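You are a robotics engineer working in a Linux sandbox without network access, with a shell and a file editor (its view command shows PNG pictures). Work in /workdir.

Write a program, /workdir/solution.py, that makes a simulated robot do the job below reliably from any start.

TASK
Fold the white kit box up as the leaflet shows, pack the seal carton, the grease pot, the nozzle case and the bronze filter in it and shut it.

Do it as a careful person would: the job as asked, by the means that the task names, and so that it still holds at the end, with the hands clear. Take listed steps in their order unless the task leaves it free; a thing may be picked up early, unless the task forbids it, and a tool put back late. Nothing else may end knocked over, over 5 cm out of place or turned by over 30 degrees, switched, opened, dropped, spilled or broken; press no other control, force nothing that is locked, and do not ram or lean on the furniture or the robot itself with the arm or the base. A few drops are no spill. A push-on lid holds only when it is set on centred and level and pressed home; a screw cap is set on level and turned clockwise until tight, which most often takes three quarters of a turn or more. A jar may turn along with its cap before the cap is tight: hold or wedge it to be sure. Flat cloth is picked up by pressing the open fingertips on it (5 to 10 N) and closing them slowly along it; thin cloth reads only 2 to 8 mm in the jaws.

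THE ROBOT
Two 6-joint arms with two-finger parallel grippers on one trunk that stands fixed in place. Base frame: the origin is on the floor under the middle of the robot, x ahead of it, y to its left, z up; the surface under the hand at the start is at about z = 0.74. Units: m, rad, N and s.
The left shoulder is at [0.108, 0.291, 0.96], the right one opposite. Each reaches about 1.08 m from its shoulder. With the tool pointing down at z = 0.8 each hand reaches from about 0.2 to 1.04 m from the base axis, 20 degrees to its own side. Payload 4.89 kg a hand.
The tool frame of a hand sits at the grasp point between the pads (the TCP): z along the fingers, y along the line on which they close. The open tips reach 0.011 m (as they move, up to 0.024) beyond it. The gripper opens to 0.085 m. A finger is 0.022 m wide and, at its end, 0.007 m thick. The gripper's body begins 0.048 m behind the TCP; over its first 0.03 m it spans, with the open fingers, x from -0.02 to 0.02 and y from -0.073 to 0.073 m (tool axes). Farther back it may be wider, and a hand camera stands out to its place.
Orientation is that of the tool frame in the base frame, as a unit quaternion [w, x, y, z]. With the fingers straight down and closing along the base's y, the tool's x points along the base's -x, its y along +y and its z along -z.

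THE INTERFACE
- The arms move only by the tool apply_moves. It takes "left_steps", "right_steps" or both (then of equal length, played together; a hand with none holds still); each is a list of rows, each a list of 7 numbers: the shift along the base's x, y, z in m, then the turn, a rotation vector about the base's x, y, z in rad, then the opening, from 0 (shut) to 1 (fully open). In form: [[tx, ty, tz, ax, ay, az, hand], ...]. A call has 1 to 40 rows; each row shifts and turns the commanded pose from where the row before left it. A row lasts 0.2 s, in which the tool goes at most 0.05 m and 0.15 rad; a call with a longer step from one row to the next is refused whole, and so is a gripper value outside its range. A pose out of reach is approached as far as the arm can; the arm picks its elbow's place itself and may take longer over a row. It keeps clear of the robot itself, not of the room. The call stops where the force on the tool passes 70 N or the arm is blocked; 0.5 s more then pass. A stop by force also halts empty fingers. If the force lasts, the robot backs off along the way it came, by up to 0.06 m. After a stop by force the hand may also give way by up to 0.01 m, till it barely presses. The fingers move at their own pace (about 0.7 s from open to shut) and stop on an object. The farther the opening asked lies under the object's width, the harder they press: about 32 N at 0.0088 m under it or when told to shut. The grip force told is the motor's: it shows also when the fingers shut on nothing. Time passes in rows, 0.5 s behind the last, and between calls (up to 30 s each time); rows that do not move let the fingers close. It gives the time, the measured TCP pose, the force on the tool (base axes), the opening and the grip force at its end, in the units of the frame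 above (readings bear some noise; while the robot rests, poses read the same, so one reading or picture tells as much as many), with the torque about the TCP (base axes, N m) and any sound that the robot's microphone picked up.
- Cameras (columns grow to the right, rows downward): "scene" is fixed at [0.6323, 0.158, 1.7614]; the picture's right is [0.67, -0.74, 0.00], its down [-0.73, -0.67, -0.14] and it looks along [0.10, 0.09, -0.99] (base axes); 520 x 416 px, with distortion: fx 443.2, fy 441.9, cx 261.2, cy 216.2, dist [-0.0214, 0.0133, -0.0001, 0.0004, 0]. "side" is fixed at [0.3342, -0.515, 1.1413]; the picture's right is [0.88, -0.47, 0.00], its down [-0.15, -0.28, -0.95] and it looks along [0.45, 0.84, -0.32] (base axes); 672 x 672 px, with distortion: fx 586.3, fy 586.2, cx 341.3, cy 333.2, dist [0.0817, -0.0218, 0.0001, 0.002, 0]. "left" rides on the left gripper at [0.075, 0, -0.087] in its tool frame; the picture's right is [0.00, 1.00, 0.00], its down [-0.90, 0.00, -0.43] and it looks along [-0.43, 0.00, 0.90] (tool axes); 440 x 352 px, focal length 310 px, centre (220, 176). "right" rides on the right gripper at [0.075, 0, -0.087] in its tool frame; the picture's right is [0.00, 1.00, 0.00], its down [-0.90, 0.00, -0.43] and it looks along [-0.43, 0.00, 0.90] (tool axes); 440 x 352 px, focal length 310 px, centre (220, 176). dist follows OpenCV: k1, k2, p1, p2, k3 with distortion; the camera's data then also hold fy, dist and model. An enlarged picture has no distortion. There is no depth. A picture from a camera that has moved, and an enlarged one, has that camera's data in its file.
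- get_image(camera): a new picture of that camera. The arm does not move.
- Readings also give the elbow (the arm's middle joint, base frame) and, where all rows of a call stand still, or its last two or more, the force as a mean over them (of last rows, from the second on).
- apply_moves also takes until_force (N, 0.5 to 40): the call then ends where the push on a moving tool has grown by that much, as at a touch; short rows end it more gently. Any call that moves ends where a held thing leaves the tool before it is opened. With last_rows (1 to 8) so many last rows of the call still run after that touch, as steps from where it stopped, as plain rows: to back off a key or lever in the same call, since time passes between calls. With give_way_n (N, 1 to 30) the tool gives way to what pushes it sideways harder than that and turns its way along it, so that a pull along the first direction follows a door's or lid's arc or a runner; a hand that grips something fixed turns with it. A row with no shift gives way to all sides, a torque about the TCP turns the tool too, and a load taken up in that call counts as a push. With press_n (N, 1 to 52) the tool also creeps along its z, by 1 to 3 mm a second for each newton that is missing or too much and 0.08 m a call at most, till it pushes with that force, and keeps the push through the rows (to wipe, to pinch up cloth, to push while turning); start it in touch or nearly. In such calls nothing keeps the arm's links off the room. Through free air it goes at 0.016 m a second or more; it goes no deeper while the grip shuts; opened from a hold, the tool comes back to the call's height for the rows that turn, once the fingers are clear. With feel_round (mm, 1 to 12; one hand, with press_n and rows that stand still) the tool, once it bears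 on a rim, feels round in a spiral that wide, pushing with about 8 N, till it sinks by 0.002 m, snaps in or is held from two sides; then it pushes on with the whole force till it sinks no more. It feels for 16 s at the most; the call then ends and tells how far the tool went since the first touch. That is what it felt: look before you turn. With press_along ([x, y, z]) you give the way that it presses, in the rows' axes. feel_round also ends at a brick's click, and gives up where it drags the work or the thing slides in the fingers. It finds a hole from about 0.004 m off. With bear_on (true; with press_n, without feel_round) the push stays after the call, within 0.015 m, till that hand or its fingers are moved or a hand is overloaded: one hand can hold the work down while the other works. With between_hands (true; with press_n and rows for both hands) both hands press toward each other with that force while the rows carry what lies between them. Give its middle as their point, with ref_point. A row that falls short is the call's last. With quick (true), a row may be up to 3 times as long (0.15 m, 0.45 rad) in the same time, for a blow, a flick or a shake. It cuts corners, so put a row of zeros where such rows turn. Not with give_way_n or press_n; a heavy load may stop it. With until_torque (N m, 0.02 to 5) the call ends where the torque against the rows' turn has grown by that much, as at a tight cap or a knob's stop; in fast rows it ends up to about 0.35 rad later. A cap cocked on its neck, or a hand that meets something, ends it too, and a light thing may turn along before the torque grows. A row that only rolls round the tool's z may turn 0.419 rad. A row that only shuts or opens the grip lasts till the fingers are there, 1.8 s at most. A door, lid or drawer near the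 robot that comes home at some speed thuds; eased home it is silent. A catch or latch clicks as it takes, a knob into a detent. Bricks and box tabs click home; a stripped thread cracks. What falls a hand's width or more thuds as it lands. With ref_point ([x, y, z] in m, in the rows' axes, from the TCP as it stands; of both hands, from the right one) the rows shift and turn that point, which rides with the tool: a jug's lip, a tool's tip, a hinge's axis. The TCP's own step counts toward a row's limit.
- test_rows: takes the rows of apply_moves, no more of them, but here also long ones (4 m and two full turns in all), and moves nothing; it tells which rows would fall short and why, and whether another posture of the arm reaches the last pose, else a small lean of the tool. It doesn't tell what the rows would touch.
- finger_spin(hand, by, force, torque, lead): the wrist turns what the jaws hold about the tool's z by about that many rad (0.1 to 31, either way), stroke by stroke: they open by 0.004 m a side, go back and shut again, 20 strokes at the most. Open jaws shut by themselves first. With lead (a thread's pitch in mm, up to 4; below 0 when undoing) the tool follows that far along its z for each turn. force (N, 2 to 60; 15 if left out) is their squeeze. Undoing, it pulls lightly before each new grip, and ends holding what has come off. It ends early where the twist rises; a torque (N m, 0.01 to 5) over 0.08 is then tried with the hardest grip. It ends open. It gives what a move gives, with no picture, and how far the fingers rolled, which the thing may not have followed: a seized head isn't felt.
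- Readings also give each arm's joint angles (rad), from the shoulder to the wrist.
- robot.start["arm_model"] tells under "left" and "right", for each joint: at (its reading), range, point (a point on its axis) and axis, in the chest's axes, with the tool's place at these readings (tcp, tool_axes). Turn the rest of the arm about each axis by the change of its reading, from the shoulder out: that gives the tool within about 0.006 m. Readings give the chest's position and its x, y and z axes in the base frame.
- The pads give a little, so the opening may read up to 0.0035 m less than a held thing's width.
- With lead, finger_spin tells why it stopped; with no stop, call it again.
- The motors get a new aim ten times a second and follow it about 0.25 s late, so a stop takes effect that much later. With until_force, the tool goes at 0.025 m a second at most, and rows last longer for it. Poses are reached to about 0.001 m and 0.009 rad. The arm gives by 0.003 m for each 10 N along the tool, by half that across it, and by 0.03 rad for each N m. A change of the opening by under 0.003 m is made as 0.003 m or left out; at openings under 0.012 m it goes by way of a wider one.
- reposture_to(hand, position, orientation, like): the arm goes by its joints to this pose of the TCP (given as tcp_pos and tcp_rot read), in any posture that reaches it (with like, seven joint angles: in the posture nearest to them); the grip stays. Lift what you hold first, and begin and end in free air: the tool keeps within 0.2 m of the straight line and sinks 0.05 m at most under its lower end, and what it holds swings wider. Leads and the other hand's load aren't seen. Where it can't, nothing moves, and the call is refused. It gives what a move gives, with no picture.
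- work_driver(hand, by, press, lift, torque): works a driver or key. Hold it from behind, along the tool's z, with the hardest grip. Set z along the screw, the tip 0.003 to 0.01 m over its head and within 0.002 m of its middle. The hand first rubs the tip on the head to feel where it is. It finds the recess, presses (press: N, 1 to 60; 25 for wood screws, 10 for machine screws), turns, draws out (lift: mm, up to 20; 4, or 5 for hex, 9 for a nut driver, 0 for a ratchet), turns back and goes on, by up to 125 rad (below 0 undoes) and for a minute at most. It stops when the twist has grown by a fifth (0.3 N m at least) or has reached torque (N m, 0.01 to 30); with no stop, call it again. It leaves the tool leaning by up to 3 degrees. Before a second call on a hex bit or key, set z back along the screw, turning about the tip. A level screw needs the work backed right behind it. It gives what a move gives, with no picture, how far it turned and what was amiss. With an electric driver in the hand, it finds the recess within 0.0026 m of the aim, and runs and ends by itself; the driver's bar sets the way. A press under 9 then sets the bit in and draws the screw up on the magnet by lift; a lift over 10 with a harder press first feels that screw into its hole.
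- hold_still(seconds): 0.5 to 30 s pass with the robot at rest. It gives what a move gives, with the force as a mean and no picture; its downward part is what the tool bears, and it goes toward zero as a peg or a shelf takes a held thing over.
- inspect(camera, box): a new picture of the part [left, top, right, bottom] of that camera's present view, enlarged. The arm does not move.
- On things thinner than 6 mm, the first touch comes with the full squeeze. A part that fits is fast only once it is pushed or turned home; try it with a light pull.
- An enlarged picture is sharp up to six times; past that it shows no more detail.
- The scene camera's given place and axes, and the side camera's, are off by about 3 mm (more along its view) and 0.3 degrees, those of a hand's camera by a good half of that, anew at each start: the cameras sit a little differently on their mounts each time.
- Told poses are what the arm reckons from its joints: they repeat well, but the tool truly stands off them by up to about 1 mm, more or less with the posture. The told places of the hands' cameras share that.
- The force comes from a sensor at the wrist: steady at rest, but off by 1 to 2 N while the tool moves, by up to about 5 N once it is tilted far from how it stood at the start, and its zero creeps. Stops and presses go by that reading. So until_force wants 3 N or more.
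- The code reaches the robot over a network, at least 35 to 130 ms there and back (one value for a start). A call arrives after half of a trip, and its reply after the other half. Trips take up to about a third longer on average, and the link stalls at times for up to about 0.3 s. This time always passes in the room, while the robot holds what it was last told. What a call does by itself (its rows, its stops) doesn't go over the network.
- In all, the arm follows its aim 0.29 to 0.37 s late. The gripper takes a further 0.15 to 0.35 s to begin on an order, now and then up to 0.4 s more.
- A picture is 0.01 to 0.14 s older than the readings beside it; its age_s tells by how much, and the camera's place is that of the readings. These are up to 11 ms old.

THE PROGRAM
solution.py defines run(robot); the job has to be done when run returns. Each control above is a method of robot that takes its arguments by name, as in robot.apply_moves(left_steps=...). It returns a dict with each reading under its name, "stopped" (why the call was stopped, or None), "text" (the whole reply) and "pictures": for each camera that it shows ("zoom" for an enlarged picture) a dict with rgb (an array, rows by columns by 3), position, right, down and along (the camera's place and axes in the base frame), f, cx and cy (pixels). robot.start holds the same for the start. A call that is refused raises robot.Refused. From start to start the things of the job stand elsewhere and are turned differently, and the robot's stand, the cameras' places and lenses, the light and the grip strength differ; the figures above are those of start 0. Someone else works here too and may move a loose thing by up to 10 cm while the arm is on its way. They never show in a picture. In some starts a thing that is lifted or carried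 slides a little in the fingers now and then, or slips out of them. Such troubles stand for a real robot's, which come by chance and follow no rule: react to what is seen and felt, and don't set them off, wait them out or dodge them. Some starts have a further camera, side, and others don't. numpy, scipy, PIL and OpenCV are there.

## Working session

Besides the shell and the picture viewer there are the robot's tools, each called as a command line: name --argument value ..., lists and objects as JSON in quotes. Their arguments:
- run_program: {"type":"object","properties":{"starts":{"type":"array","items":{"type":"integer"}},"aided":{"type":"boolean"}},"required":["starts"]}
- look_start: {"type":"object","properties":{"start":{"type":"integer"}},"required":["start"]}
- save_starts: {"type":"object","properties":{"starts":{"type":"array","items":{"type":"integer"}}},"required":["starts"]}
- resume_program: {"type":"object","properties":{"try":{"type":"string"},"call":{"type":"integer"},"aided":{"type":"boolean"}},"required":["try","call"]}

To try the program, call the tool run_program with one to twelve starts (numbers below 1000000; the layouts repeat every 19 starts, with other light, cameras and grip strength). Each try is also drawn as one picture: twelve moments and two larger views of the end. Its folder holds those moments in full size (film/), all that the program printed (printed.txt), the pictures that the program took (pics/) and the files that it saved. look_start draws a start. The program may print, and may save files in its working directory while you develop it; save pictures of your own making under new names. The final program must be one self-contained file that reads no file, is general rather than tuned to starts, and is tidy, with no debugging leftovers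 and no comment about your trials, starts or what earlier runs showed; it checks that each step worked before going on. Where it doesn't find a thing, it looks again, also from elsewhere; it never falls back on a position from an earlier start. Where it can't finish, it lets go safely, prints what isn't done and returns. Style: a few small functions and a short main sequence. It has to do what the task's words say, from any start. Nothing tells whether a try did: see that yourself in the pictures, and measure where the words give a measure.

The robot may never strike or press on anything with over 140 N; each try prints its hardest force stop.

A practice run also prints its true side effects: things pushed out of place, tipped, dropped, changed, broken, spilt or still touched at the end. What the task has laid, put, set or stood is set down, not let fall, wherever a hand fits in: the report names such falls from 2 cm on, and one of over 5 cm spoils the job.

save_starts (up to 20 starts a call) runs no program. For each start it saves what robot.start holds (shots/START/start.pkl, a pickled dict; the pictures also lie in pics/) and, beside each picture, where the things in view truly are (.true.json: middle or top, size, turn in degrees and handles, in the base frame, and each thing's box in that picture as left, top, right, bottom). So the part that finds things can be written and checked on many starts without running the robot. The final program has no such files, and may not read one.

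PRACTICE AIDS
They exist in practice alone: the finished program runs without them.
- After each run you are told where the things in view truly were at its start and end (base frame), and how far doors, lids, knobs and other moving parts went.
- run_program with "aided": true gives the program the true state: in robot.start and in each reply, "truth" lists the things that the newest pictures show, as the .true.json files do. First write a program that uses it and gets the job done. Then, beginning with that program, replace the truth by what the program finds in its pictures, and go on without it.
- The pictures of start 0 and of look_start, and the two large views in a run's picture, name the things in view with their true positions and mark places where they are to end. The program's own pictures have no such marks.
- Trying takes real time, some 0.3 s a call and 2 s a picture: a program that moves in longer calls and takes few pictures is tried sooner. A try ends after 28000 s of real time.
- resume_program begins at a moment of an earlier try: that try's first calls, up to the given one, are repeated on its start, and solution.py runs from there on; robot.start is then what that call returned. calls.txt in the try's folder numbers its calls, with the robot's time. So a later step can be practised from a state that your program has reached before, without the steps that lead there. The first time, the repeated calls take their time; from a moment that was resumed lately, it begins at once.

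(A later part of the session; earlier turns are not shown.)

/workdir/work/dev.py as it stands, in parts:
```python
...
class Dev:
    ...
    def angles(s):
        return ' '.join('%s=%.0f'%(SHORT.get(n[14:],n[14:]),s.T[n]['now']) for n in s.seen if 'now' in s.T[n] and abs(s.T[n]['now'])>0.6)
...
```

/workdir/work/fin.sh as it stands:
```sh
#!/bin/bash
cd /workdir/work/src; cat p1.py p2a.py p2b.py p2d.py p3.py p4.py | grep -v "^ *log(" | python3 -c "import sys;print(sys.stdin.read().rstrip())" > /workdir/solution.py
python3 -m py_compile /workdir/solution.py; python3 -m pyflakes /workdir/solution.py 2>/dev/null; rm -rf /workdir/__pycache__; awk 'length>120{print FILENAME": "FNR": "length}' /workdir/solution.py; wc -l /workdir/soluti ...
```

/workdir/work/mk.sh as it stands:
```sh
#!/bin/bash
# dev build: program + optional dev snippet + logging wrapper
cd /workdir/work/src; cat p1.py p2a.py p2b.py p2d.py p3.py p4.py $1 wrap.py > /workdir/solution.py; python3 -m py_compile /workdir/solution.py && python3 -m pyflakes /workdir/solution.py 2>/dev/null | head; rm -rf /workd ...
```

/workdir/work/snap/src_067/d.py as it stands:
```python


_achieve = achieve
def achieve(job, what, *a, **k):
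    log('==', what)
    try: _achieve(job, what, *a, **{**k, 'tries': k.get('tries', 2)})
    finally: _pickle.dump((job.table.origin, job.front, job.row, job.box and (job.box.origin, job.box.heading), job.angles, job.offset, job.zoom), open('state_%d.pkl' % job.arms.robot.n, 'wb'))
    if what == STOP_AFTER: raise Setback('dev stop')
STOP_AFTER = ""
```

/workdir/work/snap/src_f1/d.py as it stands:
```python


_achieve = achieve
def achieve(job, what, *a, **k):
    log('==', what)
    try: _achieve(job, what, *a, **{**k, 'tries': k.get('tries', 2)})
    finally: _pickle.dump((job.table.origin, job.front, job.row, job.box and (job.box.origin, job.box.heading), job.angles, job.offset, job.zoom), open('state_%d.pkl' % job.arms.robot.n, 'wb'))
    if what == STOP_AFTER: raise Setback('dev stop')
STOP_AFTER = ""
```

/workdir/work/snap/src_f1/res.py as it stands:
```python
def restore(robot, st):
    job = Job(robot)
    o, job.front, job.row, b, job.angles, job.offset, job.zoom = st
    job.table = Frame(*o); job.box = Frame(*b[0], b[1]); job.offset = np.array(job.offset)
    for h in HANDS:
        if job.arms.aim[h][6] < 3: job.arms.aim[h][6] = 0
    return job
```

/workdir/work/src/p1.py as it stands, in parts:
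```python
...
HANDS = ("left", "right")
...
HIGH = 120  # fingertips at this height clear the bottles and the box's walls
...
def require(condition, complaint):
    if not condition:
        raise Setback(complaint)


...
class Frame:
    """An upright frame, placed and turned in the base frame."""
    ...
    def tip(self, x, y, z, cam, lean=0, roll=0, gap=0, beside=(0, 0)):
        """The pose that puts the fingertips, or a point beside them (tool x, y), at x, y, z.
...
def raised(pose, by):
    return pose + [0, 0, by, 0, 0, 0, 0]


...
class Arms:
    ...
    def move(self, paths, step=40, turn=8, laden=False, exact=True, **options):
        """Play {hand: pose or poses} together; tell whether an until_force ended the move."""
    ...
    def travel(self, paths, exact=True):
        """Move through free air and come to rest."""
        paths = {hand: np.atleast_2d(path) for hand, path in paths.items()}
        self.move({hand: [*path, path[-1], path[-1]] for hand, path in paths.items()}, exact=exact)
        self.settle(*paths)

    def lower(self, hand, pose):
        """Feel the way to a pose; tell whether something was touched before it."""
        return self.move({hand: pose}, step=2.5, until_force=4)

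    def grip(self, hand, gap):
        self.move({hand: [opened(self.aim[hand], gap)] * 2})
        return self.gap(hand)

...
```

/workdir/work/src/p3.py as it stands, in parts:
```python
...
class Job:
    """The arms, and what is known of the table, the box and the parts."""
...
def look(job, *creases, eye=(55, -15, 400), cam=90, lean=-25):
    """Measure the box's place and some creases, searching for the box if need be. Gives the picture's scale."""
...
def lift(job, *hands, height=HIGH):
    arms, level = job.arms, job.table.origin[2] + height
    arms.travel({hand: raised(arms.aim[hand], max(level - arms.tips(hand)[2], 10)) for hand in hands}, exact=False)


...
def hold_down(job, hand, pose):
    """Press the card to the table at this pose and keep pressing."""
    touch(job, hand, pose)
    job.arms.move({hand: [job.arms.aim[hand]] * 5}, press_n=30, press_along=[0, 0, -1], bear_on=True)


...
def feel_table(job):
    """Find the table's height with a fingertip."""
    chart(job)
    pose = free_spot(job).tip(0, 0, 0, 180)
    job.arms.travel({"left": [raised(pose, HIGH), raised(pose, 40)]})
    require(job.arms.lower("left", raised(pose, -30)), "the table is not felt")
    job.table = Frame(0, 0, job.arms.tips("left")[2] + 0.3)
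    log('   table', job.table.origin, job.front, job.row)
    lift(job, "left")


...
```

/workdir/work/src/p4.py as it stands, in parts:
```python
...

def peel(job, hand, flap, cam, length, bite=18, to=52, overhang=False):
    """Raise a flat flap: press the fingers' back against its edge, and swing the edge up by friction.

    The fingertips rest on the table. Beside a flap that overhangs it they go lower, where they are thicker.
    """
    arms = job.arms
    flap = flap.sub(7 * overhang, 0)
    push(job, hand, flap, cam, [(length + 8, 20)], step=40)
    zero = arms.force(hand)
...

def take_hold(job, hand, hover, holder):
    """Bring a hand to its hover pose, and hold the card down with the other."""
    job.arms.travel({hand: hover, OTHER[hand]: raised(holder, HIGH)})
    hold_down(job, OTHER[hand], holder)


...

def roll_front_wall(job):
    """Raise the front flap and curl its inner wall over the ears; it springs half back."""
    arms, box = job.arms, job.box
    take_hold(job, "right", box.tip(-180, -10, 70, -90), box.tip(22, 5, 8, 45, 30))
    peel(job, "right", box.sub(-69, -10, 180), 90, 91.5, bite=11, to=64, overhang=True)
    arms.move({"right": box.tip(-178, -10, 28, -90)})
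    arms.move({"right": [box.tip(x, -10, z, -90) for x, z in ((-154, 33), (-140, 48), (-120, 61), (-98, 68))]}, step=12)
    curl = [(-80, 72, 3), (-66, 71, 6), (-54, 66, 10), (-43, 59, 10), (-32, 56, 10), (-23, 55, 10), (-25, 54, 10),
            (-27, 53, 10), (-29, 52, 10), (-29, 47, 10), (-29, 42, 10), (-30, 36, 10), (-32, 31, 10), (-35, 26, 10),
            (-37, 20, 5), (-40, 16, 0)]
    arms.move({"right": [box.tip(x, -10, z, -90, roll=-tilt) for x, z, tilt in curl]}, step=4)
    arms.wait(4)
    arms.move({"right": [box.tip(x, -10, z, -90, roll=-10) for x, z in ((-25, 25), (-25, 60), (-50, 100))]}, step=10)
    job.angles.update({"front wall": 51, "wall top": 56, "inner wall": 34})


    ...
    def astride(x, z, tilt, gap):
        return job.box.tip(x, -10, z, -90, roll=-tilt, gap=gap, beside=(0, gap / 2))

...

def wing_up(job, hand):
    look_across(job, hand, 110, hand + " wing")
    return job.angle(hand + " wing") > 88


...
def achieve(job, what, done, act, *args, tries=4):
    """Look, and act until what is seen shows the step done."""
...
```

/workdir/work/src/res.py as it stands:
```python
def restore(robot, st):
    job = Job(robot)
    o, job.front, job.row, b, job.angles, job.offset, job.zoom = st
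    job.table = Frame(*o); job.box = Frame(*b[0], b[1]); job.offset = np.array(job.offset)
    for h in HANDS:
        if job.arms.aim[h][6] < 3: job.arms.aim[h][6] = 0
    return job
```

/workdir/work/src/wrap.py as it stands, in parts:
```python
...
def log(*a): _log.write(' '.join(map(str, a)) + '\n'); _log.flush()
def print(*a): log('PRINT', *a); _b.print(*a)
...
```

```bash
cd /workdir/work; cut -c1-200 ../runs/080*/log.txt | sed 's/<_run_module_as_main//'
```

```text
1 0s dev PIC0 scene | WT=70.0 IW=108.2 FW=89.7 RFE=90 LBE=86 LFE=90 LS=90 RBE=87 RS=89 box=(587,162,-1,t0) carton=(547,407,9,y90,t0) pot=(634,423,10,y2,t0) case=(718,408,9,y-90,t0)
2 580s travel<take_hold<dev L(22 5 128.3)F(-2 -0 1)g0.0 R(-65 -9 72.8)F(-1 -0 0)g33.3 | 
3 582s touch<hold_down<take_hold L(22 5 38.1)F(-2 -1 2)g0.0 | 
4 585s lower<touch<hold_down L(22 5 7.6)F(-2 -0 3)g0.0 | WT=69.8 IW=108.4 STOP:touch
5 587s hold_down<take_hold<dev L(22 5 7.5)F(-9 0 31)g0.0 | IW=108.3
6 588s dev R(-65 -10 14.7)F(-1 -0 1)g32.6 | IW=108.2
7 590s dev R(-75 -10 14.5)F(-1 -0 -0)g33.3 | 
8 591s dev R(-77 -10 14.8)F(3 0 -0)g33.7 | 
9 592s dev R(-77 -10 14.8)F(7 0 -0)g34.0 | 
10 593s dev R(-77 -10 14.9)F(8 -0 -1)g34.3 | 
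11 594s dev R(-78 -10 14.8)F(10 2 -1)g34.3 | IW=108.3
12 595s dev R(-78 -10 15.0)F(11 0 -1)g34.7 | WT=69.7 IW=108.5 FW=89.8
13 596s dev R(-79 -10 14.5)F(12 1 -3)g34.7 | WT=71.0 IW=109.2 FW=89.9
14 597s dev R(-79 -10 14.4)F(11 -0 1)g34.7 | WT=71.3 IW=108.9
15 598s dev R(-79 -10 14.0)F(10 -1 5)g34.7 | WT=74.8 IW=105.5 FW=89.7
16 599s dev R(-79 -10 12.1)F(11 0 6)g34.7 | WT=76.8 IW=103.6
17 600s dev R(-79 -10 10.2)F(10 -0 6)g34.7 | WT=77.6 IW=102.8 FW=89.6
18 600s dev R(-79 -10 9.2)F(11 1 8)g34.7 | WT=78.5 IW=101.9
19 603s dev R(-67 -11 73.1)F(-1 -0 -0)g33.3 | WT=78.8 IW=100.1 FW=89.4
20 605s travel<lift<dev L(22 5 110.2)F(-2 -1 0)g0.0 | 
21 608s travel<dev L(60 201 120.0)F(-1 -0 0)g0.0 R(-62 -0 70.5)F(-1 -0 1)g0.0 | 
22 611s dev R(-62 1 50.7)F(-1 -0 0)g0.0 | 
23 612s dev R(-62 1 46.6)F(-1 0 3)g0.0 | WT=78.9 IW=100.0
24 613s dev R(-62 1 46.1)F(-2 -1 10)g0.0 | WT=81.0 IW=98.0 FW=89.5 heard: click, click
25 614s dev R(-61 1 45.7)F(-2 -3 17)g0.0 | WT=82.7 IW=96.2 FW=90.6
26 615s dev R(-61 1 45.2)F(-1 -4 21)g0.0 | WT=87.2 IW=91.9
27 618s dev R(-62 1 55.5)F(-1 -0 -0)g0.0 | WT=87.3 IW=91.7 FW=89.3
```

```bash
cd /workdir/work; grep -h "heard" ../runs/06[2-7]*/log.txt | awk '{print $3}' | sed 's/<achieve//g' | sort | uniq -c; python3 - <<'E'
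p='/workdir/work/src/p4.py'; s=open(p).read()
a=s.index('def roll_front_wall'); b=s.index('def wing_up')
print(s[a:b])
print(s[s.index('def peel'):s.index('def take_hold')])
E
```

```text
     11 fold_front_wall
      1 fold_front_wall<dev
      1 grip<squeeze_front_wall<fold_front_wall
def roll_front_wall(job):
    """Raise the front flap and curl its inner wall over the ears; it springs half back."""
    arms, box = job.arms, job.box
    take_hold(job, "right", box.tip(-180, -10, 70, -90), box.tip(22, 5, 8, 45, 30))
    peel(job, "right", box.sub(-69, -10, 180), 90, 91.5, bite=11, to=64, overhang=True)
    arms.move({"right": box.tip(-178, -10, 28, -90)})
    arms.move({"right": [box.tip(x, -10, z, -90) for x, z in ((-154, 33), (-140, 48), (-120, 61), (-98, 68))]}, step=12)
    curl = [(-80, 72, 3), (-66, 71, 6), (-54, 66, 10), (-43, 59, 10), (-32, 56, 10), (-23, 55, 10), (-25, 54, 10),
            (-27, 53, 10), (-29, 52, 10), (-29, 47, 10), (-29, 42, 10), (-30, 36, 10), (-32, 31, 10), (-35, 26, 10),
            (-37, 20, 5), (-40, 16, 0)]
    arms.move({"right": [box.tip(x, -10, z, -90, roll=-tilt) for x, z, tilt in curl]}, step=4)
    arms.wait(4)
    arms.move({"right": [box.tip(x, -10, z, -90, roll=-10) for x, z in ((-25, 25), (-25, 60), (-50, 100))]}, step=10)
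    job.angles.update({"front wall": 51, "wall top": 56, "inner wall": 34})


def squeeze_front_wall(job):
    """Slip the open fingers down over the curled wall and close them on its two layers."""
    arms = job.arms

    def astride(x, z, tilt, gap):
        return job.box.tip(x, -10, z, -90, roll=-tilt, gap=gap, beside=(0, gap / 2))

    arms.move({"right": [astride(-106, 90, 25, 68)] * 5 + [astride(-106, 30, 25, 68)]}, step=20)
    for way in [(-88, 34, 25, 68), (-72, 38, 25, 55), (-71, 38, 25, 40), (-71, 36, 15, 40), (-71, 30, 10, 39),
                (-71, 22, 6, 37), (-71, 14, 3, 34), (-71, 7, 0, 33)]:
        arms.move({"right": [astride(*way)] * 3}, step=8)
    lift(job, "left", height=90)
    for gap in (27, 22, 17, 11):
        arms.move({"right": [astride(-71, 7, 0, gap)] * 4})
    thickness = arms.grip("right", 0)
    arms.move({"right": raised(arms.aim["right"], -4)}, step=2)
    arms.grip("right", 30)
    lift(job, "right", height=70)
    require(7 < thickness < 12, "the inner wall did not come down")
    job.angles.update(dict.fromkeys(["front wall", "wall top", "inner wall", "left front ear", "right front ear"], 90))


def fold_front_wall(job):
    """Roll the front wall over the ears, then press on its top until the tabs click."""
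    if job.angle("front wall") <= 80 or job.angle("inner wall") < 90:
        look(job)
        job.arms.clicks = 0
        roll_front_wall(job)
        squeeze_front_wall(job)
    arms, box = job.arms, job.box
    for y in (0, 45, -45):
        arms.travel({"right": [box.tip(-62, y, 70, -90)] * 4, "left": [box.tip(60, 200, HIGH, 90)] * 4})
        arms.move({"right": [box.tip(-62, y, z, -90) for z in (50, 35, 35, 35, 55)]}, step=2)
        if arms.clicks > 1:
            break
    lift(job, "right")



def peel(job, hand, flap, cam, length, bite=18, to=52, overhang=False):
    """Raise a flat flap: press the fingers' back against its edge, and swing the edge up by friction.

    The fingertips rest on the table. Beside a flap that overhangs it they go lower, where they are thicker.
    """
    arms = job.arms
    flap = flap.sub(7 * overhang, 0)
    push(job, hand, flap, cam, [(length + 8, 20)], step=40)
    zero = arms.force(hand)

    def pressure():
        return flap.turn.inv().apply(arms.force(hand) - zero)[0]

    touched = arms.lower(hand, flap.tip(length + 14.5, 0, -14, cam))
    level = flap.local(arms.tips(hand))[2] - 0.8
    require((touched or overhang) and level < 2, "a fingertip did not land beside the flap")
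    out = length - 3
    for _ in range(5):
        push(job, hand, flap, cam, [(out, level)], step=3)
        if pressure() > bite - 2:
            break
        out -= min(5, (bite - pressure()) / 2.5)
    edge = flap.local(arms.tips(hand))[0] - 6.5
    if edge > length - 7 or overhang:  # else the flap was off the table already
        require(pressure() > bite - 4 and edge < length + 7, "the flap's edge is not felt")
        inward, low = edge - out, level
        for angle in to * np.array([0.04, 0.1, 0.18, 0.3, 0.45, 0.62, 0.8, 1]):
            out, level = edge * unit(angle) + [-inward, low]
            push(job, hand, flap, cam, [(out, level)], step=4)
            require(pressure() > 1.5 or angle > 25, "the flap slipped off the fingers")
            inward += max(0, (bite - 2) * (1 - angle / to) - pressure()) / 2.5
    push(job, hand, flap, cam, [(length + 10, level), (length + 10, max(level, 30))])
```

```bash
cd /workdir/work; python3 - <<'E'
p='/workdir/work/src/p4.py'; s=open(p).read()
s=s.replace("if edge > length - 7 or overhang:  #","if edge > length - 7:  #")
s=s.replace('''def roll_front_wall(job):
    """Raise the front flap and curl its inner wall over the ears; it springs half back."""
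    arms, box = job.arms, job.box
    take_hold(job, "right", box.tip(-180, -10, 70, -90), box.tip(22, 5, 8, 45, 30))
''','''def roll_front_wall(job):
    """Raise the front flap and curl its inner wall over the ears; it springs half back."""
    arms, box = job.arms, job.box
''')
a=s.index('def squeeze_front_wall'); b=s.index('def wing_up')
s=s[:a]+'''def astride(job, x, z, tilt, gap):
    """The pose that puts the right hand's outer fingertip at x, z and the other one over the base."""
    return job.box.tip(x, -10, z, -90, roll=-tilt, gap=gap, beside=(0, gap / 2))


def squeeze_front_wall(job):
    """Slip the open fingers down over the curled wall, close them on its layers and tell their thickness."""
    arms = job.arms
    arms.move({"right": [astride(job, -106, 90, 25, 68)] * 5 + [astride(job, -106, 30, 25, 68)]}, step=20)
    for way in [(-88, 34, 25, 68), (-72, 38, 25, 55), (-71, 38, 25, 40), (-71, 36, 15, 40), (-71, 30, 10, 39),
                (-71, 22, 6, 37), (-71, 14, 3, 34), (-71, 7, 0, 33)]:
        arms.move({"right": [astride(job, *way)] * 3}, step=8)
    lift(job, "left", height=70)
    for gap in (27, 22, 17, 11):
        arms.move({"right": [astride(job, -71, 7, 0, gap)] * 4})
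    thickness = arms.grip("right", 0)
    arms.move({"right": raised(arms.aim["right"], -4)}, step=2)
    return thickness


def lock_tabs(job):
    """Wipe the inner wall's foot outward and down, so that its tabs find their slots, then press them home."""
    arms, box = job.arms, job.box
    arms.move({"right": [astride(job, x, z, -6, 33) for x, z in ((-85, 16), (-102, 16), (-102, 6), (-85, 10))]}, step=2)
    lift(job, *HANDS, height=80)
    for y in (0, 45, -45):
        arms.travel({"right": [box.tip(-62, y, 70, -90)] * 4, "left": [box.tip(60, 200, HIGH, 90)] * 4})
        arms.move({"right": [box.tip(-62, y, z, -90) for z in (50, 35, 35, 35, 55)]}, step=2)
        if arms.clicks > 1:
            break
    lift(job, "right")


def fold_front_wall(job):
    look(job)
    holder = job.box.tip(22, 5, 8, 45, 30)
    take_hold(job, "right", job.box.tip(-180, -10, 70, -90), holder)
    roll_front_wall(job)
    thickness = squeeze_front_wall(job)
    hold_down(job, "left", holder)
    job.arms.grip("right", 33)
    require(7 < thickness < 12, "the inner wall did not come down")
    job.angles.update(dict.fromkeys(["front wall", "wall top", "inner wall", "left front ear", "right front ear"], 90))
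    lock_tabs(job)


'''+s[b:]
open(p,'w').write(s)
E
sed -i 's/lift(job, "left", height=70)\n    for gap/XX/' src/p4.py; python3 - <<'E'
p='/workdir/work/src/p4.py'; s=open(p).read()
s=s.replace('''    lift(job, "left", height=70)
    for gap''','''    lift(job, "left", height=90)
    for gap''')
open(p,'w').write(s)
E
tail -3 ../runs/079*/calls.txt; (cat src/res.py; cat <<'E'
def dev(robot):
    job = Job(robot)
    job.box = Frame(586.68, 162.2, 740.27, -1.057)
    job.table = Frame(0, 0, job.box.origin[2]); job.front = 500; job.row = 410; job.zoom = 1.0001
    for h in HANDS:
        if job.arms.aim[h][6] < 3: job.arms.aim[h][6] = 0
    job.angles = dict.fromkeys(["front wall", "wall top", "inner wall", "left front ear", "right front ear", "left side", "right side", "left back ear", "right back ear"], 90)
    lift(job, *HANDS)
    achieve(job, "lock the front wall", front_locked, fold_front_wall, tries=2)
E
) > src/d.py; ./mk.sh d.py
```

```text
275 613.0 s apply_moves
276 614.0 s apply_moves
277 616.7 s apply_moves
```

resume_program --try "079_start989" --call 277 --aided true

```text
start 989: the program ran to its end; ended at 725 s after 49 calls; force stops 0; side effects: none; picture: runs/081_start989/film.png
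truly, at the start (base frame, m): white kit box middle [0.673, 0.153, 0.741], turned -117.0 degrees; seal carton middle [0.888, 0.272, 0.749], turned 16.0 degrees; white kit box inside top [0.674, 0.153, 0.743], turned -117.0 degrees; grease pot middle [0.634, 0.423, 0.75], turned 2.0 degrees; nozzle case middle [0.572, -0.04, 0.749], turned -50.0 degrees; bronze filter middle [0.679, -0.049, 0.751], turned -1.0 degrees; blue flush bottle middle [0.553, -0.124, 0.782], turned 22.0 degrees; green primer bottle middle [0.553, -0.182, 0.777], turned 22.0 degrees; white kit box right side middle [0.624, 0.057, 0.741], turned to 0.0 degrees (shut 90.0, open 0.0); white kit box left front ear middle [0.638, 0.292, 0.741], turned to -0.0 degrees (shut 90.0, open 0.0); white kit box right front ear middle [0.541, 0.098, 0.741], turned to -0.0 degrees (shut 90.0, open 0.0); yellow oil bottle middle [0.553, -0.24, 0.779], turned 22.0 degrees; white kit box inner wall middle [0.547, 0.216, 0.741], turned to 0.0 degrees (shut 90.0, open 0.0); white kit box right back ear middle [0.705, 0.017, 0.741], turned to 0.0 degrees (shut 90.0, open 0.0); white kit box wall top middle [0.569, 0.205, 0.741], turned to -0.0 degrees (shut 90.0, open 0.0); white kit box front wall middle [0.592, 0.194, 0.741], turned to -0.0 degrees (shut 90.0, open 0.0)
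truly, at the end (base frame, m): white kit box middle [0.584, 0.162, 0.742], turned -91.0 degrees; seal carton middle [0.547, 0.407, 0.749], turned 90.0 degrees; white kit box inside top [0.586, 0.162, 0.743], turned -91.0 degrees; grease pot middle [0.634, 0.423, 0.75], turned 2.0 degrees; nozzle case middle [0.718, 0.408, 0.749], turned -90.0 degrees; bronze filter middle [0.794, 0.411, 0.751], turned 44.0 degrees; yellow oil bottle middle [0.553, -0.24, 0.779], turned 22.0 degrees; green primer bottle middle [0.553, -0.182, 0.777], turned 22.0 degrees; white kit box wall top middle [0.518, 0.163, 0.785], turned to 86.9 degrees (shut 90.0, open 0.0); purple threadlocker bottle middle [0.553, -0.298, 0.775], turned 22.0 degrees; blue flush bottle middle [0.553, -0.124, 0.782], turned 22.0 degrees; white kit box right front ear middle [0.517, 0.103, 0.763], turned to 89.5 degrees (shut 90.0, open 0.0); white kit box inner wall middle [0.522, 0.163, 0.764], turned to 92.1 degrees (shut 90.0, open 0.0); white kit box front wall middle [0.515, 0.163, 0.763], turned to 89.3 degrees (shut 90.0, open 0.0); red sealant bottle middle [0.553, -0.356, 0.775], turned 22.0 degrees; white kit box right side middle [0.583, 0.075, 0.763], turned to 89.0 degrees (shut 90.0, open 0.0)
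truly, parts that move: white kit box right side turns from 90 (shut) to 0 (open) degrees: 0 at the start, 0 to 90.3 on the way, 89 at the end; white kit box left front ear turns from 90 (shut) to 0 (open) degrees: -0 at the start, -0 to 89.6 on the way, 86.9 at the end; white kit box right front ear turns from 90 (shut) to 0 (open) degrees: -0 at the start, -0 to 89.6 on the way, 89.5 at the end; white kit box inner wall turns from 90 (shut) to 0 (open) degrees: 0 at the start, 0 to 109.7 on the way, 92.1 at the end; white kit box right back ear turns from 90 (shut) to 0 (open) degrees: 0 at the start, 0 to 87.3 on the way, 87.1 at the end; white kit box wall top turns from 90 (shut) to 0 (open) degrees: -0 at the start, -0 to 86.9 on the way, 86.9 at the end; white kit box front wall turns from 90 (shut) to 0 (open) degrees: -0 at the start, -0 to 90 on the way, 89.3 at the end; white kit box left back ear turns from 90 (shut) to 0 (open) degrees: 86.5 at the start, 86.4 to 86.5 on the way, 86.4 at the end
```

```bash
cd /workdir/work; W=190 ./lg 081 "lock" 70
```

```text
43 708s lock_tabs R(-69 -11 8.2)F(-2 -0 -0)g33.3 | IW=101.4 WT=77.4 FW=89.5
45 713s travel<lock_tabs L(60 200 120.3)F(-1 0 -0)g0.0 R(-62 -1 70.6)F(-1 -1 0)g0.0 | 
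46 720s lock_tabs R(-62 -1 55.8)F(-1 -1 0)g0.0 | IW=92.1 WT=86.9 FW=89.3 heard: click, click
   fit 0.99 e0 (582.7 162.0 -1.07) {'front wall': 86}
```

```bash
cd /workdir/work; W=170 ./lg 081 "fit" 48
```

```text
   fit 1.00 e0 (582.0 161.6 -0.89) {'front wall': 73}
   fit 0.99 e1 (584.0 161.6 -0.97) {}
9 634s hold_down<take_hold L(19 5 7.4)F(-9 0 32)g0.0 | 
10 635s push<peel<roll_front_wall R(-185 -11 20.6)F(-1 -0 1)g0.0 | 
11 639s lower<peel<roll_front_wall R(-186 -11 -13.3)F(-1 -1 0)g0.0 | 
12 640s push<peel<roll_front_wall R(-175 -10 -13.4)F(-2 0 1)g0.0 | 
13 642s push<peel<roll_front_wall R(-171 -10 -13.5)F(-1 -0 0)g0.0 | 
14 643s push<peel<roll_front_wall R(-166 -10 -13.1)F(-2 0 0)g0.0 | 
15 644s push<peel<roll_front_wall R(-162 -10 -13.3)F(-2 0 -0)g0.0 | 
16 645s push<peel<roll_front_wall R(-158 -10 -13.8)F(-2 -0 0)g0.0 | 
17 647s push<peel<roll_front_wall R(-187 -10 30.4)F(-1 0 0)g0.0 | 
18 648s roll_front_wall R(-182 -10 29.0)F(-1 -1 -0)g0.0 | FW=51.2
19 651s roll_front_wall R(-101 -10 69.5)F(-1 0 1)g0.0 | IW=63.1 WT=53.4
20 660s roll_front_wall R(-45 -10 16.6)F(-1 -1 1)g0.0 | IW=63.2 WT=53.3 FW=46.8 box=(588,162,-1,t0)
21 665s wait<roll_front_wall | 
22 668s roll_front_wall R(-55 -11 100.5)F(-1 -1 0)g0.0 | 
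23 670s squeeze_front_wall R(-80 -10 44.8)F(-1 0 1)g68.0 | IW=63.1
24 672s squeeze_front_wall R(-62 -11 49.2)F(-4 -2 3)g68.3 | FW=57.1 LS=89
25 673s squeeze_front_wall R(-52 -10 49.8)F(-3 -0 -0)g55.1 | FW=80.0 RFE=88
26 675s squeeze_front_wall R(-57 -10 47.2)F(-2 -1 2)g40.5 | FW=81.2 RFE=89
27 676s squeeze_front_wall R(-56 -10 42.0)F(-3 1 0)g40.8 | FW=80.9
28 678s squeeze_front_wall R(-56 -10 34.0)F(-4 1 2)g38.8 | IW=63.8 WT=54.4 FW=80.5 RFE=88
29 680s squeeze_front_wall R(-56 -10 24.6)F(-0 0 2)g36.0 | IW=73.3 WT=59.4 FW=82.7 RFE=89 RS=88
30 681s squeeze_front_wall R(-58 -11 15.9)F(-0 0 3)g33.3 | IW=82.1 WT=63.5 FW=85.5 RS=89
31 683s squeeze_front_wall R(-58 -10 7.6)F(1 0 1)g33.7 | IW=82.7 WT=66.4 FW=86.2
33 687s squeeze_front_wall R(-58 -11 7.6)F(-0 0 0)g26.5 | IW=89.4 WT=65.8 FW=87.2 BW=1 box=(584,162,-1,t2)
34 688s squeeze_front_wall R(-60 -11 7.7)F(-1 0 0)g22.1 | IW=95.6 WT=66.0 FW=88.0 BW=0 box=(584,162,-1,t1)
35 690s squeeze_front_wall R(-63 -11 7.6)F(-1 -0 0)g16.3 | IW=100.8 WT=69.1 FW=88.9 RFE=90
36 691s squeeze_front_wall R(-65 -11 7.6)F(-1 0 1)g11.2 | IW=106.5 WT=70.8 FW=89.6 box=(583,162,-1,t1)
37 693s grip<squeeze_front_wall R(-66 -10 7.3)F(-1 -0 0)g9.2 | IW=109.7 WT=70.5 FW=90.0 BW=-1 box=(584,162,-1,t0)
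38 694s squeeze_front_wall R(-66 -11 4.2)F(-1 0 0)g9.2 | IW=109.6 WT=70.6 BW=-0
41 700s hold_down L(22 5 7.2)F(-9 -0 29)g0.0 | IW=109.4 WT=70.8 FW=89.9
42 702s grip R(-66 -11 4.4)F(-1 -0 -0)g33.3 | IW=106.1 WT=72.5 FW=89.7
43 708s lock_tabs R(-69 -11 8.2)F(-2 -0 -0)g33.3 | IW=101.4 WT=77.4 FW=89.5
45 713s travel<lock_tabs L(60 200 120.3)F(-1 0 -0)g0.0 R(-62 -1 70.6)F(-1 -1 0)g0.0 | 
46 720s lock_tabs R(-62 -1 55.8)F(-1 -1 0)g0.0 | IW=92.1 WT=86.9 FW=89.3 heard: click, click
   fit 0.99 e0 (582.7 162.0 -1.07) {'front wall': 86}
```

```bash
cd /workdir; cat > solution.py <<'E'
def run(robot):
    print(robot.start["stopped"], "|", robot.start["text"][:200].replace("\n", " "))
E
sed -n 1,135p runs/073_start991/calls.txt | sed 's/ s apply_moves//; s/ s get_image/ IMG/' | awk '{d=$2-p; p=$2; printf "%s:%s%.1f ", $1, ($3=="IMG"?"I":""), d}'
```

```text
1:3.5 2:I0.1 3:3.6 4:I0.1 5:2.5 6:I0.1 7:4.1 8:4.4 9:1.9 10:3.5 11:I0.1 12:3.7 13:I0.1 14:2.5 15:I0.1 16:9.3 17:I0.1 18:1.9 19:3.5 20:I0.1 21:3.6 22:I0.1 23:2.5 24:I0.1 25:10.0 26:I0.1 27:5.2 28:2.3 29:4.7 30:3.6 31:1.5 32:1.7 33:3.5 34:I0.1 35:3.6 36:I0.1 37:2.5 38:I0.1 39:8.2 40:I0.1 41:4.7 42:2.3 43:4.6 44:1.7 45:3.5 46:I0.1 47:3.6 48:I0.1 49:2.5 50:I0.1 51:8.4 52:I0.2 53:4.7 54:2.1 55:1.7 56:1.7 57:3.5 58:I0.2 59:3.5 60:I0.1 61:2.5 62:I0.1 63:8.1 64:I0.1 65:4.9 66:2.4 67:4.5 68:3.5 69:1.6 70:1.7 71:3.5 72:I0.1 73:3.6 74:I0.1 75:2.5 76:I0.1 77:8.2 78:I0.1 79:4.7 80:2.4 81:6.7 82:3.5 83:1.5 84:1.7 85:3.6 86:I0.1 87:3.5 88:I0.1 89:2.5 90:I0.2 91:9.4 92:I0.1 93:5.3 94:2.1 95:5.5 96:3.5 97:1.6 98:1.7 99:3.5 100:I0.1 101:3.5 102:I0.1 103:2.5 104:I0.2 105:5.4 106:I0.1 107:3.4 108:1.3 109:3.5 110:1.3 111:3.6 112:3.4 113:1.7 114:2.7 115:I0.1 116:3.0 117:1.3 118:3.4 119:1.4 120:3.5 121:1.7 122:1.7 123:2.7 124:I0.1 125:6.3 126:I0.1 127:6.2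 128:I0.1 129:6.3 130:I0.1 131:6.1 132:1.3 133:3.4 134:2.3 135:1.8 
```

resume_program --try "073_start991" --call 9

```text
start 991: the program ran to its end; ended at 20 s after 0 calls; force stops 1, the hardest at 70 N; side effects: none; picture: runs/082_start991/film.png
truly, at the start (base frame, m): white kit box middle [0.56, 0.115, 0.741], turned -75.0 degrees; seal carton middle [0.511, 0.365, 0.749], turned 91.0 degrees; white kit box inside top [0.561, 0.116, 0.743], turned -75.0 degrees; grease pot middle [0.409, 0.296, 0.75], turned -128.0 degrees; nozzle case middle [0.596, -0.065, 0.749], turned -88.0 degrees; bronze filter middle [0.529, -0.059, 0.751], turned 28.0 degrees; blue flush bottle middle [0.403, -0.124, 0.782], turned 22.0 degrees; white kit box right front ear middle [0.497, -0.013, 0.741], turned to -0.0 degrees (shut 90.0, open 0.0); green primer bottle middle [0.403, -0.182, 0.777], turned 22.0 degrees; black caddy middle [0.585, -0.24, 0.753], turned 0.0 degrees; white kit box right side middle [0.587, 0.011, 0.741], turned to 0.0 degrees (shut 90.0, open 0.0); yellow oil bottle middle [0.403, -0.24, 0.779], turned 22.0 degrees; white kit box left back ear middle [0.62, 0.242, 0.741], turned to 0.0 degrees (shut 90.0, open 0.0); white kit box left side middle [0.532, 0.22, 0.741], turned to 0.0 degrees (shut 90.0, open 0.0); white kit box right back ear middle [0.674, 0.033, 0.741], turned to 0.0 degrees (shut 90.0, open 0.0); white kit box left lid wing middle [0.708, 0.255, 0.741], turned to 0.0 degrees (shut 90.0, open 0.0)
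truly, at the end (base frame, m): white kit box middle [0.56, 0.115, 0.741], turned -75.0 degrees; seal carton middle [0.511, 0.365, 0.749], turned 91.0 degrees; white kit box inside top [0.561, 0.116, 0.743], turned -75.0 degrees; grease pot middle [0.409, 0.296, 0.75], turned -128.0 degrees; nozzle case middle [0.596, -0.065, 0.749], turned -88.0 degrees; bronze filter middle [0.529, -0.059, 0.751], turned 28.0 degrees; yellow oil bottle middle [0.403, -0.24, 0.779], turned 22.0 degrees; green primer bottle middle [0.403, -0.182, 0.777], turned 22.0 degrees; purple threadlocker bottle middle [0.403, -0.298, 0.775], turned 22.0 degrees; blue flush bottle middle [0.403, -0.124, 0.782], turned 22.0 degrees; black caddy middle [0.585, -0.24, 0.753], turned 0.0 degrees; white kit box left front ear middle [0.443, 0.196, 0.741], turned to -0.0 degrees (shut 90.0, open 0.0); red sealant bottle middle [0.403, -0.356, 0.775], turned 22.0 degrees; white kit box left side middle [0.532, 0.22, 0.741], turned to 0.0 degrees (shut 90.0, open 0.0); white kit box left back ear middle [0.62, 0.242, 0.741], turned to 0.0 degrees (shut 90.0, open 0.0); white kit box right front ear middle [0.497, -0.013, 0.741], turned to -0.0 degrees (shut 90.0, open 0.0)
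truly, parts that move: white kit box right front ear turns from 90 (shut) to 0 (open) degrees: -0 at the start, -0 to -0 on the way, -0 at the end; white kit box right side turns from 90 (shut) to 0 (open) degrees: 0 at the start, 0 to 0 on the way, 0 at the end; white kit box left back ear turns from 90 (shut) to 0 (open) degrees: 0 at the start, 0 to 0 on the way, 0 at the end; white kit box left side turns from 90 (shut) to 0 (open) degrees: 0 at the start, 0 to 0 on the way, 0 at the end; white kit box right back ear turns from 90 (shut) to 0 (open) degrees: 0 at the start, 0 to 0 on the way, 0 at the end; white kit box left lid wing turns from 90 (shut) to 0 (open) degrees: 0 at the start, 0 to 0 on the way, 0 at the end; white kit box left front ear turns from 90 (shut) to 0 (open) degrees: -0 at the start, -0 to -0 on the way, -0 at the end; white kit box front wall turns from 90 (shut) to 0 (open) degrees: -0 at the start, -0 to -0 on the way, -0 at the end
None | time_s: 20.3 left_tcp_pos: [0.3956, 0.4055, 0.8841] left_tcp_rot: [0.001, -0.001, 1.0, -0.002] left_ft_force: [0.2, 0.2, -0.3] left_mean force: [-0.03, 0.24, 0.37] left_ft_torque: [-0.03, -0.01, -0.04
```

```bash
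cd /workdir/work; (cat src/res.py; cat <<'E'
def dev(robot):
    job = Job(robot); arms = job.arms
    arms.aim["left"][6] = 0
    top = arms.aim["left"].copy()
    for step, dx in ((2.5, 0), (1.2, 0), (2.5, 0), (1.2, 0), (2.5, 30), (2.5, 60), (2.5, 0), (1.5, 0)):
        p = top + [dx, 0, 0, 0, 0, 0, 0]
        arms.travel({"left": p})
        arms.move({"left": raised(p, -48)}, step=step, until_force=4)
        log('   ', step, dx, arms.reading["stopped"][:100])
        lift(job, "left", height=30)
E
) > src/d.py; ./mk.sh d.py
```

```text
(no output)
```

resume_program --try "073_start991" --call 7

```text
start 991: the program ran to its end; ended at 79 s after 24 calls; force stops 0; side effects: none; picture: runs/083_start991/film.png
truly, at the start (base frame, m): white kit box middle [0.56, 0.115, 0.741], turned -75.0 degrees; seal carton middle [0.511, 0.365, 0.749], turned 91.0 degrees; white kit box inside top [0.561, 0.116, 0.743], turned -75.0 degrees; grease pot middle [0.409, 0.296, 0.75], turned -128.0 degrees; nozzle case middle [0.596, -0.065, 0.749], turned -88.0 degrees; bronze filter middle [0.529, -0.059, 0.751], turned 28.0 degrees; blue flush bottle middle [0.403, -0.124, 0.782], turned 22.0 degrees; white kit box right front ear middle [0.497, -0.013, 0.741], turned to -0.0 degrees (shut 90.0, open 0.0); green primer bottle middle [0.403, -0.182, 0.777], turned 22.0 degrees; black caddy middle [0.585, -0.24, 0.753], turned 0.0 degrees; white kit box right side middle [0.587, 0.011, 0.741], turned to 0.0 degrees (shut 90.0, open 0.0); yellow oil bottle middle [0.403, -0.24, 0.779], turned 22.0 degrees; white kit box left back ear middle [0.62, 0.242, 0.741], turned to 0.0 degrees (shut 90.0, open 0.0); white kit box left side middle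 [0.532, 0.22, 0.741], turned to 0.0 degrees (shut 90.0, open 0.0); white kit box right back ear middle [0.674, 0.033, 0.741], turned to 0.0 degrees (shut 90.0, open 0.0); white kit box left lid wing middle [0.708, 0.255, 0.741], turned to 0.0 degrees (shut 90.0, open 0.0)
truly, at the end (base frame, m): white kit box middle [0.56, 0.115, 0.741], turned -75.0 degrees; seal carton middle [0.599, 0.367, 0.749], turned 91.0 degrees; white kit box inside top [0.561, 0.116, 0.743], turned -75.0 degrees; grease pot middle [0.409, 0.296, 0.75], turned -128.0 degrees; nozzle case middle [0.596, -0.065, 0.749], turned -88.0 degrees; bronze filter middle [0.529, -0.059, 0.751], turned 28.0 degrees; yellow oil bottle middle [0.403, -0.24, 0.779], turned 22.0 degrees; white kit box left front ear middle [0.443, 0.196, 0.741], turned to -0.0 degrees (shut 90.0, open 0.0); green primer bottle middle [0.403, -0.182, 0.777], turned 22.0 degrees; purple threadlocker bottle middle [0.403, -0.298, 0.775], turned 22.0 degrees; blue flush bottle middle [0.403, -0.124, 0.782], turned 22.0 degrees; white kit box left side middle [0.532, 0.22, 0.741], turned to 0.0 degrees (shut 90.0, open 0.0); black caddy middle [0.585, -0.24, 0.753], turned 0.0 degrees; red sealant bottle middle [0.403, -0.356, 0.775], turned 22.0 degrees; white kit box left back ear middle [0.62, 0.242, 0.741], turned to 0.0 degrees (shut 90.0, open 0.0); white kit box right front ear middle [0.497, -0.013, 0.741], turned to -0.0 degrees (shut 90.0, open 0.0)
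truly, parts that move: white kit box right front ear turns from 90 (shut) to 0 (open) degrees: -0 at the start, -0 to -0 on the way, -0 at the end; white kit box right side turns from 90 (shut) to 0 (open) degrees: 0 at the start, 0 to 0 on the way, 0 at the end; white kit box left back ear turns from 90 (shut) to 0 (open) degrees: 0 at the start, 0 to 0 on the way, 0 at the end; white kit box left side turns from 90 (shut) to 0 (open) degrees: 0 at the start, 0 to 0 on the way, 0 at the end; white kit box right back ear turns from 90 (shut) to 0 (open) degrees: 0 at the start, 0 to 0 on the way, 0 at the end; white kit box left lid wing turns from 90 (shut) to 0 (open) degrees: 0 at the start, 0 to 0 on the way, 0 at the end; white kit box left front ear turns from 90 (shut) to 0 (open) degrees: -0 at the start, -0 to -0 on the way, -0 at the end; white kit box front wall turns from 90 (shut) to 0 (open) degrees: -0 at the start, -0 to -0 on the way, -0 at the end
```

```bash
cd /workdir/work; grep -v travel ../runs/083*/log.txt | cut -c1-170
```

```text
2 20s dev<_run_module_as_main L(396 406 -0.2)F(1 1 1)g0.0 |  STOP:touch
    2.5 0 stopped in row 19 (left hand): the force on the tool changed by as much as was asked; the commanded 
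5 30s dev<_run_module_as_main L(396 406 -0.1)F(0 1 1)g0.0 |  STOP:touch
    1.2 0 stopped in row 35 (left hand): the force on the tool changed by as much as was asked; the commanded 
8 37s dev<_run_module_as_main L(397 406 -0.1)F(0 -0 1)g0.0 |  STOP:touch
    2.5 0 stopped in row 19 (left hand): the force on the tool changed by as much as was asked; the commanded 
11 48s dev<_run_module_as_main L(396 406 -0.1)F(0 0 0)g0.0 |  STOP:touch
    1.2 0 stopped in row 36 (left hand): the force on the tool changed by as much as was asked; the commanded 
14 55s dev<_run_module_as_main L(426 406 -0.2)F(0 -0 1)g0.0 |  STOP:touch
    2.5 30 stopped in row 19 (left hand): the force on the tool changed by as much as was asked; the commanded 
17 62s dev<_run_module_as_main L(455 406 -0.2)F(0 0 0)g0.0 |  STOP:touch
    2.5 60 stopped in row 19 (left hand): the force on the tool changed by as much as was asked; the commanded 
20 69s dev<_run_module_as_main L(396 406 -0.2)F(0 1 0)g0.0 |  STOP:touch
    2.5 0 stopped in row 19 (left hand): the force on the tool changed by as much as was asked; the commanded 
23 78s dev<_run_module_as_main L(396 405 -0.2)F(1 0 1)g0.0 |  STOP:touch
    1.5 0 stopped in row 29 (left hand): the force on the tool changed by as much as was asked; the commanded 
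```

```bash
cd /workdir/work; python3 - <<'E'
p='/workdir/work/src/p3.py'; s=open(p).read()
s=s.replace('''    require(job.arms.lower("left", raised(pose, -30)), "the table is not felt")''','''    require(job.arms.move({"left": raised(pose, -30)}, step=1.2, until_force=4), "the table is not felt")''')
open(p,'w').write(s)
E
grep -H "carry.*left the tool" ../runs/0[5-6]*/log.txt | sed 's/<achieve//g; s/<_run_module_as_main//; s/the held thing.*//' | cut -c9-200; grep -h "left the tool" ../runs/068*/printed.txt ../runs/073*/printed.txt | cut -c1-80; grep -oh "\(carton\|pot\|case\|filter\)=([^)]*t[1-9][0-9]\+)" ../runs/0[5-6]*/log.txt | sort | uniq -c | head -20
```

```text
052_start19/log.txt:59 143s carry<set_a_part_aside L(73 238 38.4)F(-0 -1 0)g21 | filter=(900,368,11,y52,t0) STOP:stopped in row 25 (left hand): 
056_start19/log.txt:20 48s carry<set_a_part_aside L(-86 153 34.5)F(0 0 0)g32 | carton=(648,363,9,y56,t0) STOP:stopped in row 7 (left hand): 
057_start19/log.txt:34 92s carry<set_a_part_aside L(4 179 34.0)F(0 -0 0)g18 | case=(811,364,9,y-25,t0) STOP:stopped in row 21 (left hand): 
062_start26/log.txt:48 128s carry<set_a_part_aside L(115 274 36.3)F(-0 -0 0)g21 | filter=(813,325,11,y103,t0) STOP:stopped in row 26 (left hand): 
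Trouble (set the parts aside): stopped in row 14 (left hand): the held thing lef
Trouble (pack the parts): stopped in row 5 (left hand): the held thing left the 
Trouble (pack the parts): stopped in row 5 (left hand): the held thing left the 
Trouble (set the parts aside): stopped in row 18 (left hand): the held thing lef
Trouble (set the parts aside): stopped in row 6 (left hand): the held thing left
```

```bash
cd /workdir/work; ./fin.sh; cp /workdir/solution.py snap/final_2.py; rm -rf snap/src_f2; cp -r src snap/src_f2; diff snap/final_1.py snap/final_2.py | grep -c '^[<>]'
```

```text
1032 /workdir/solution.py
51
```

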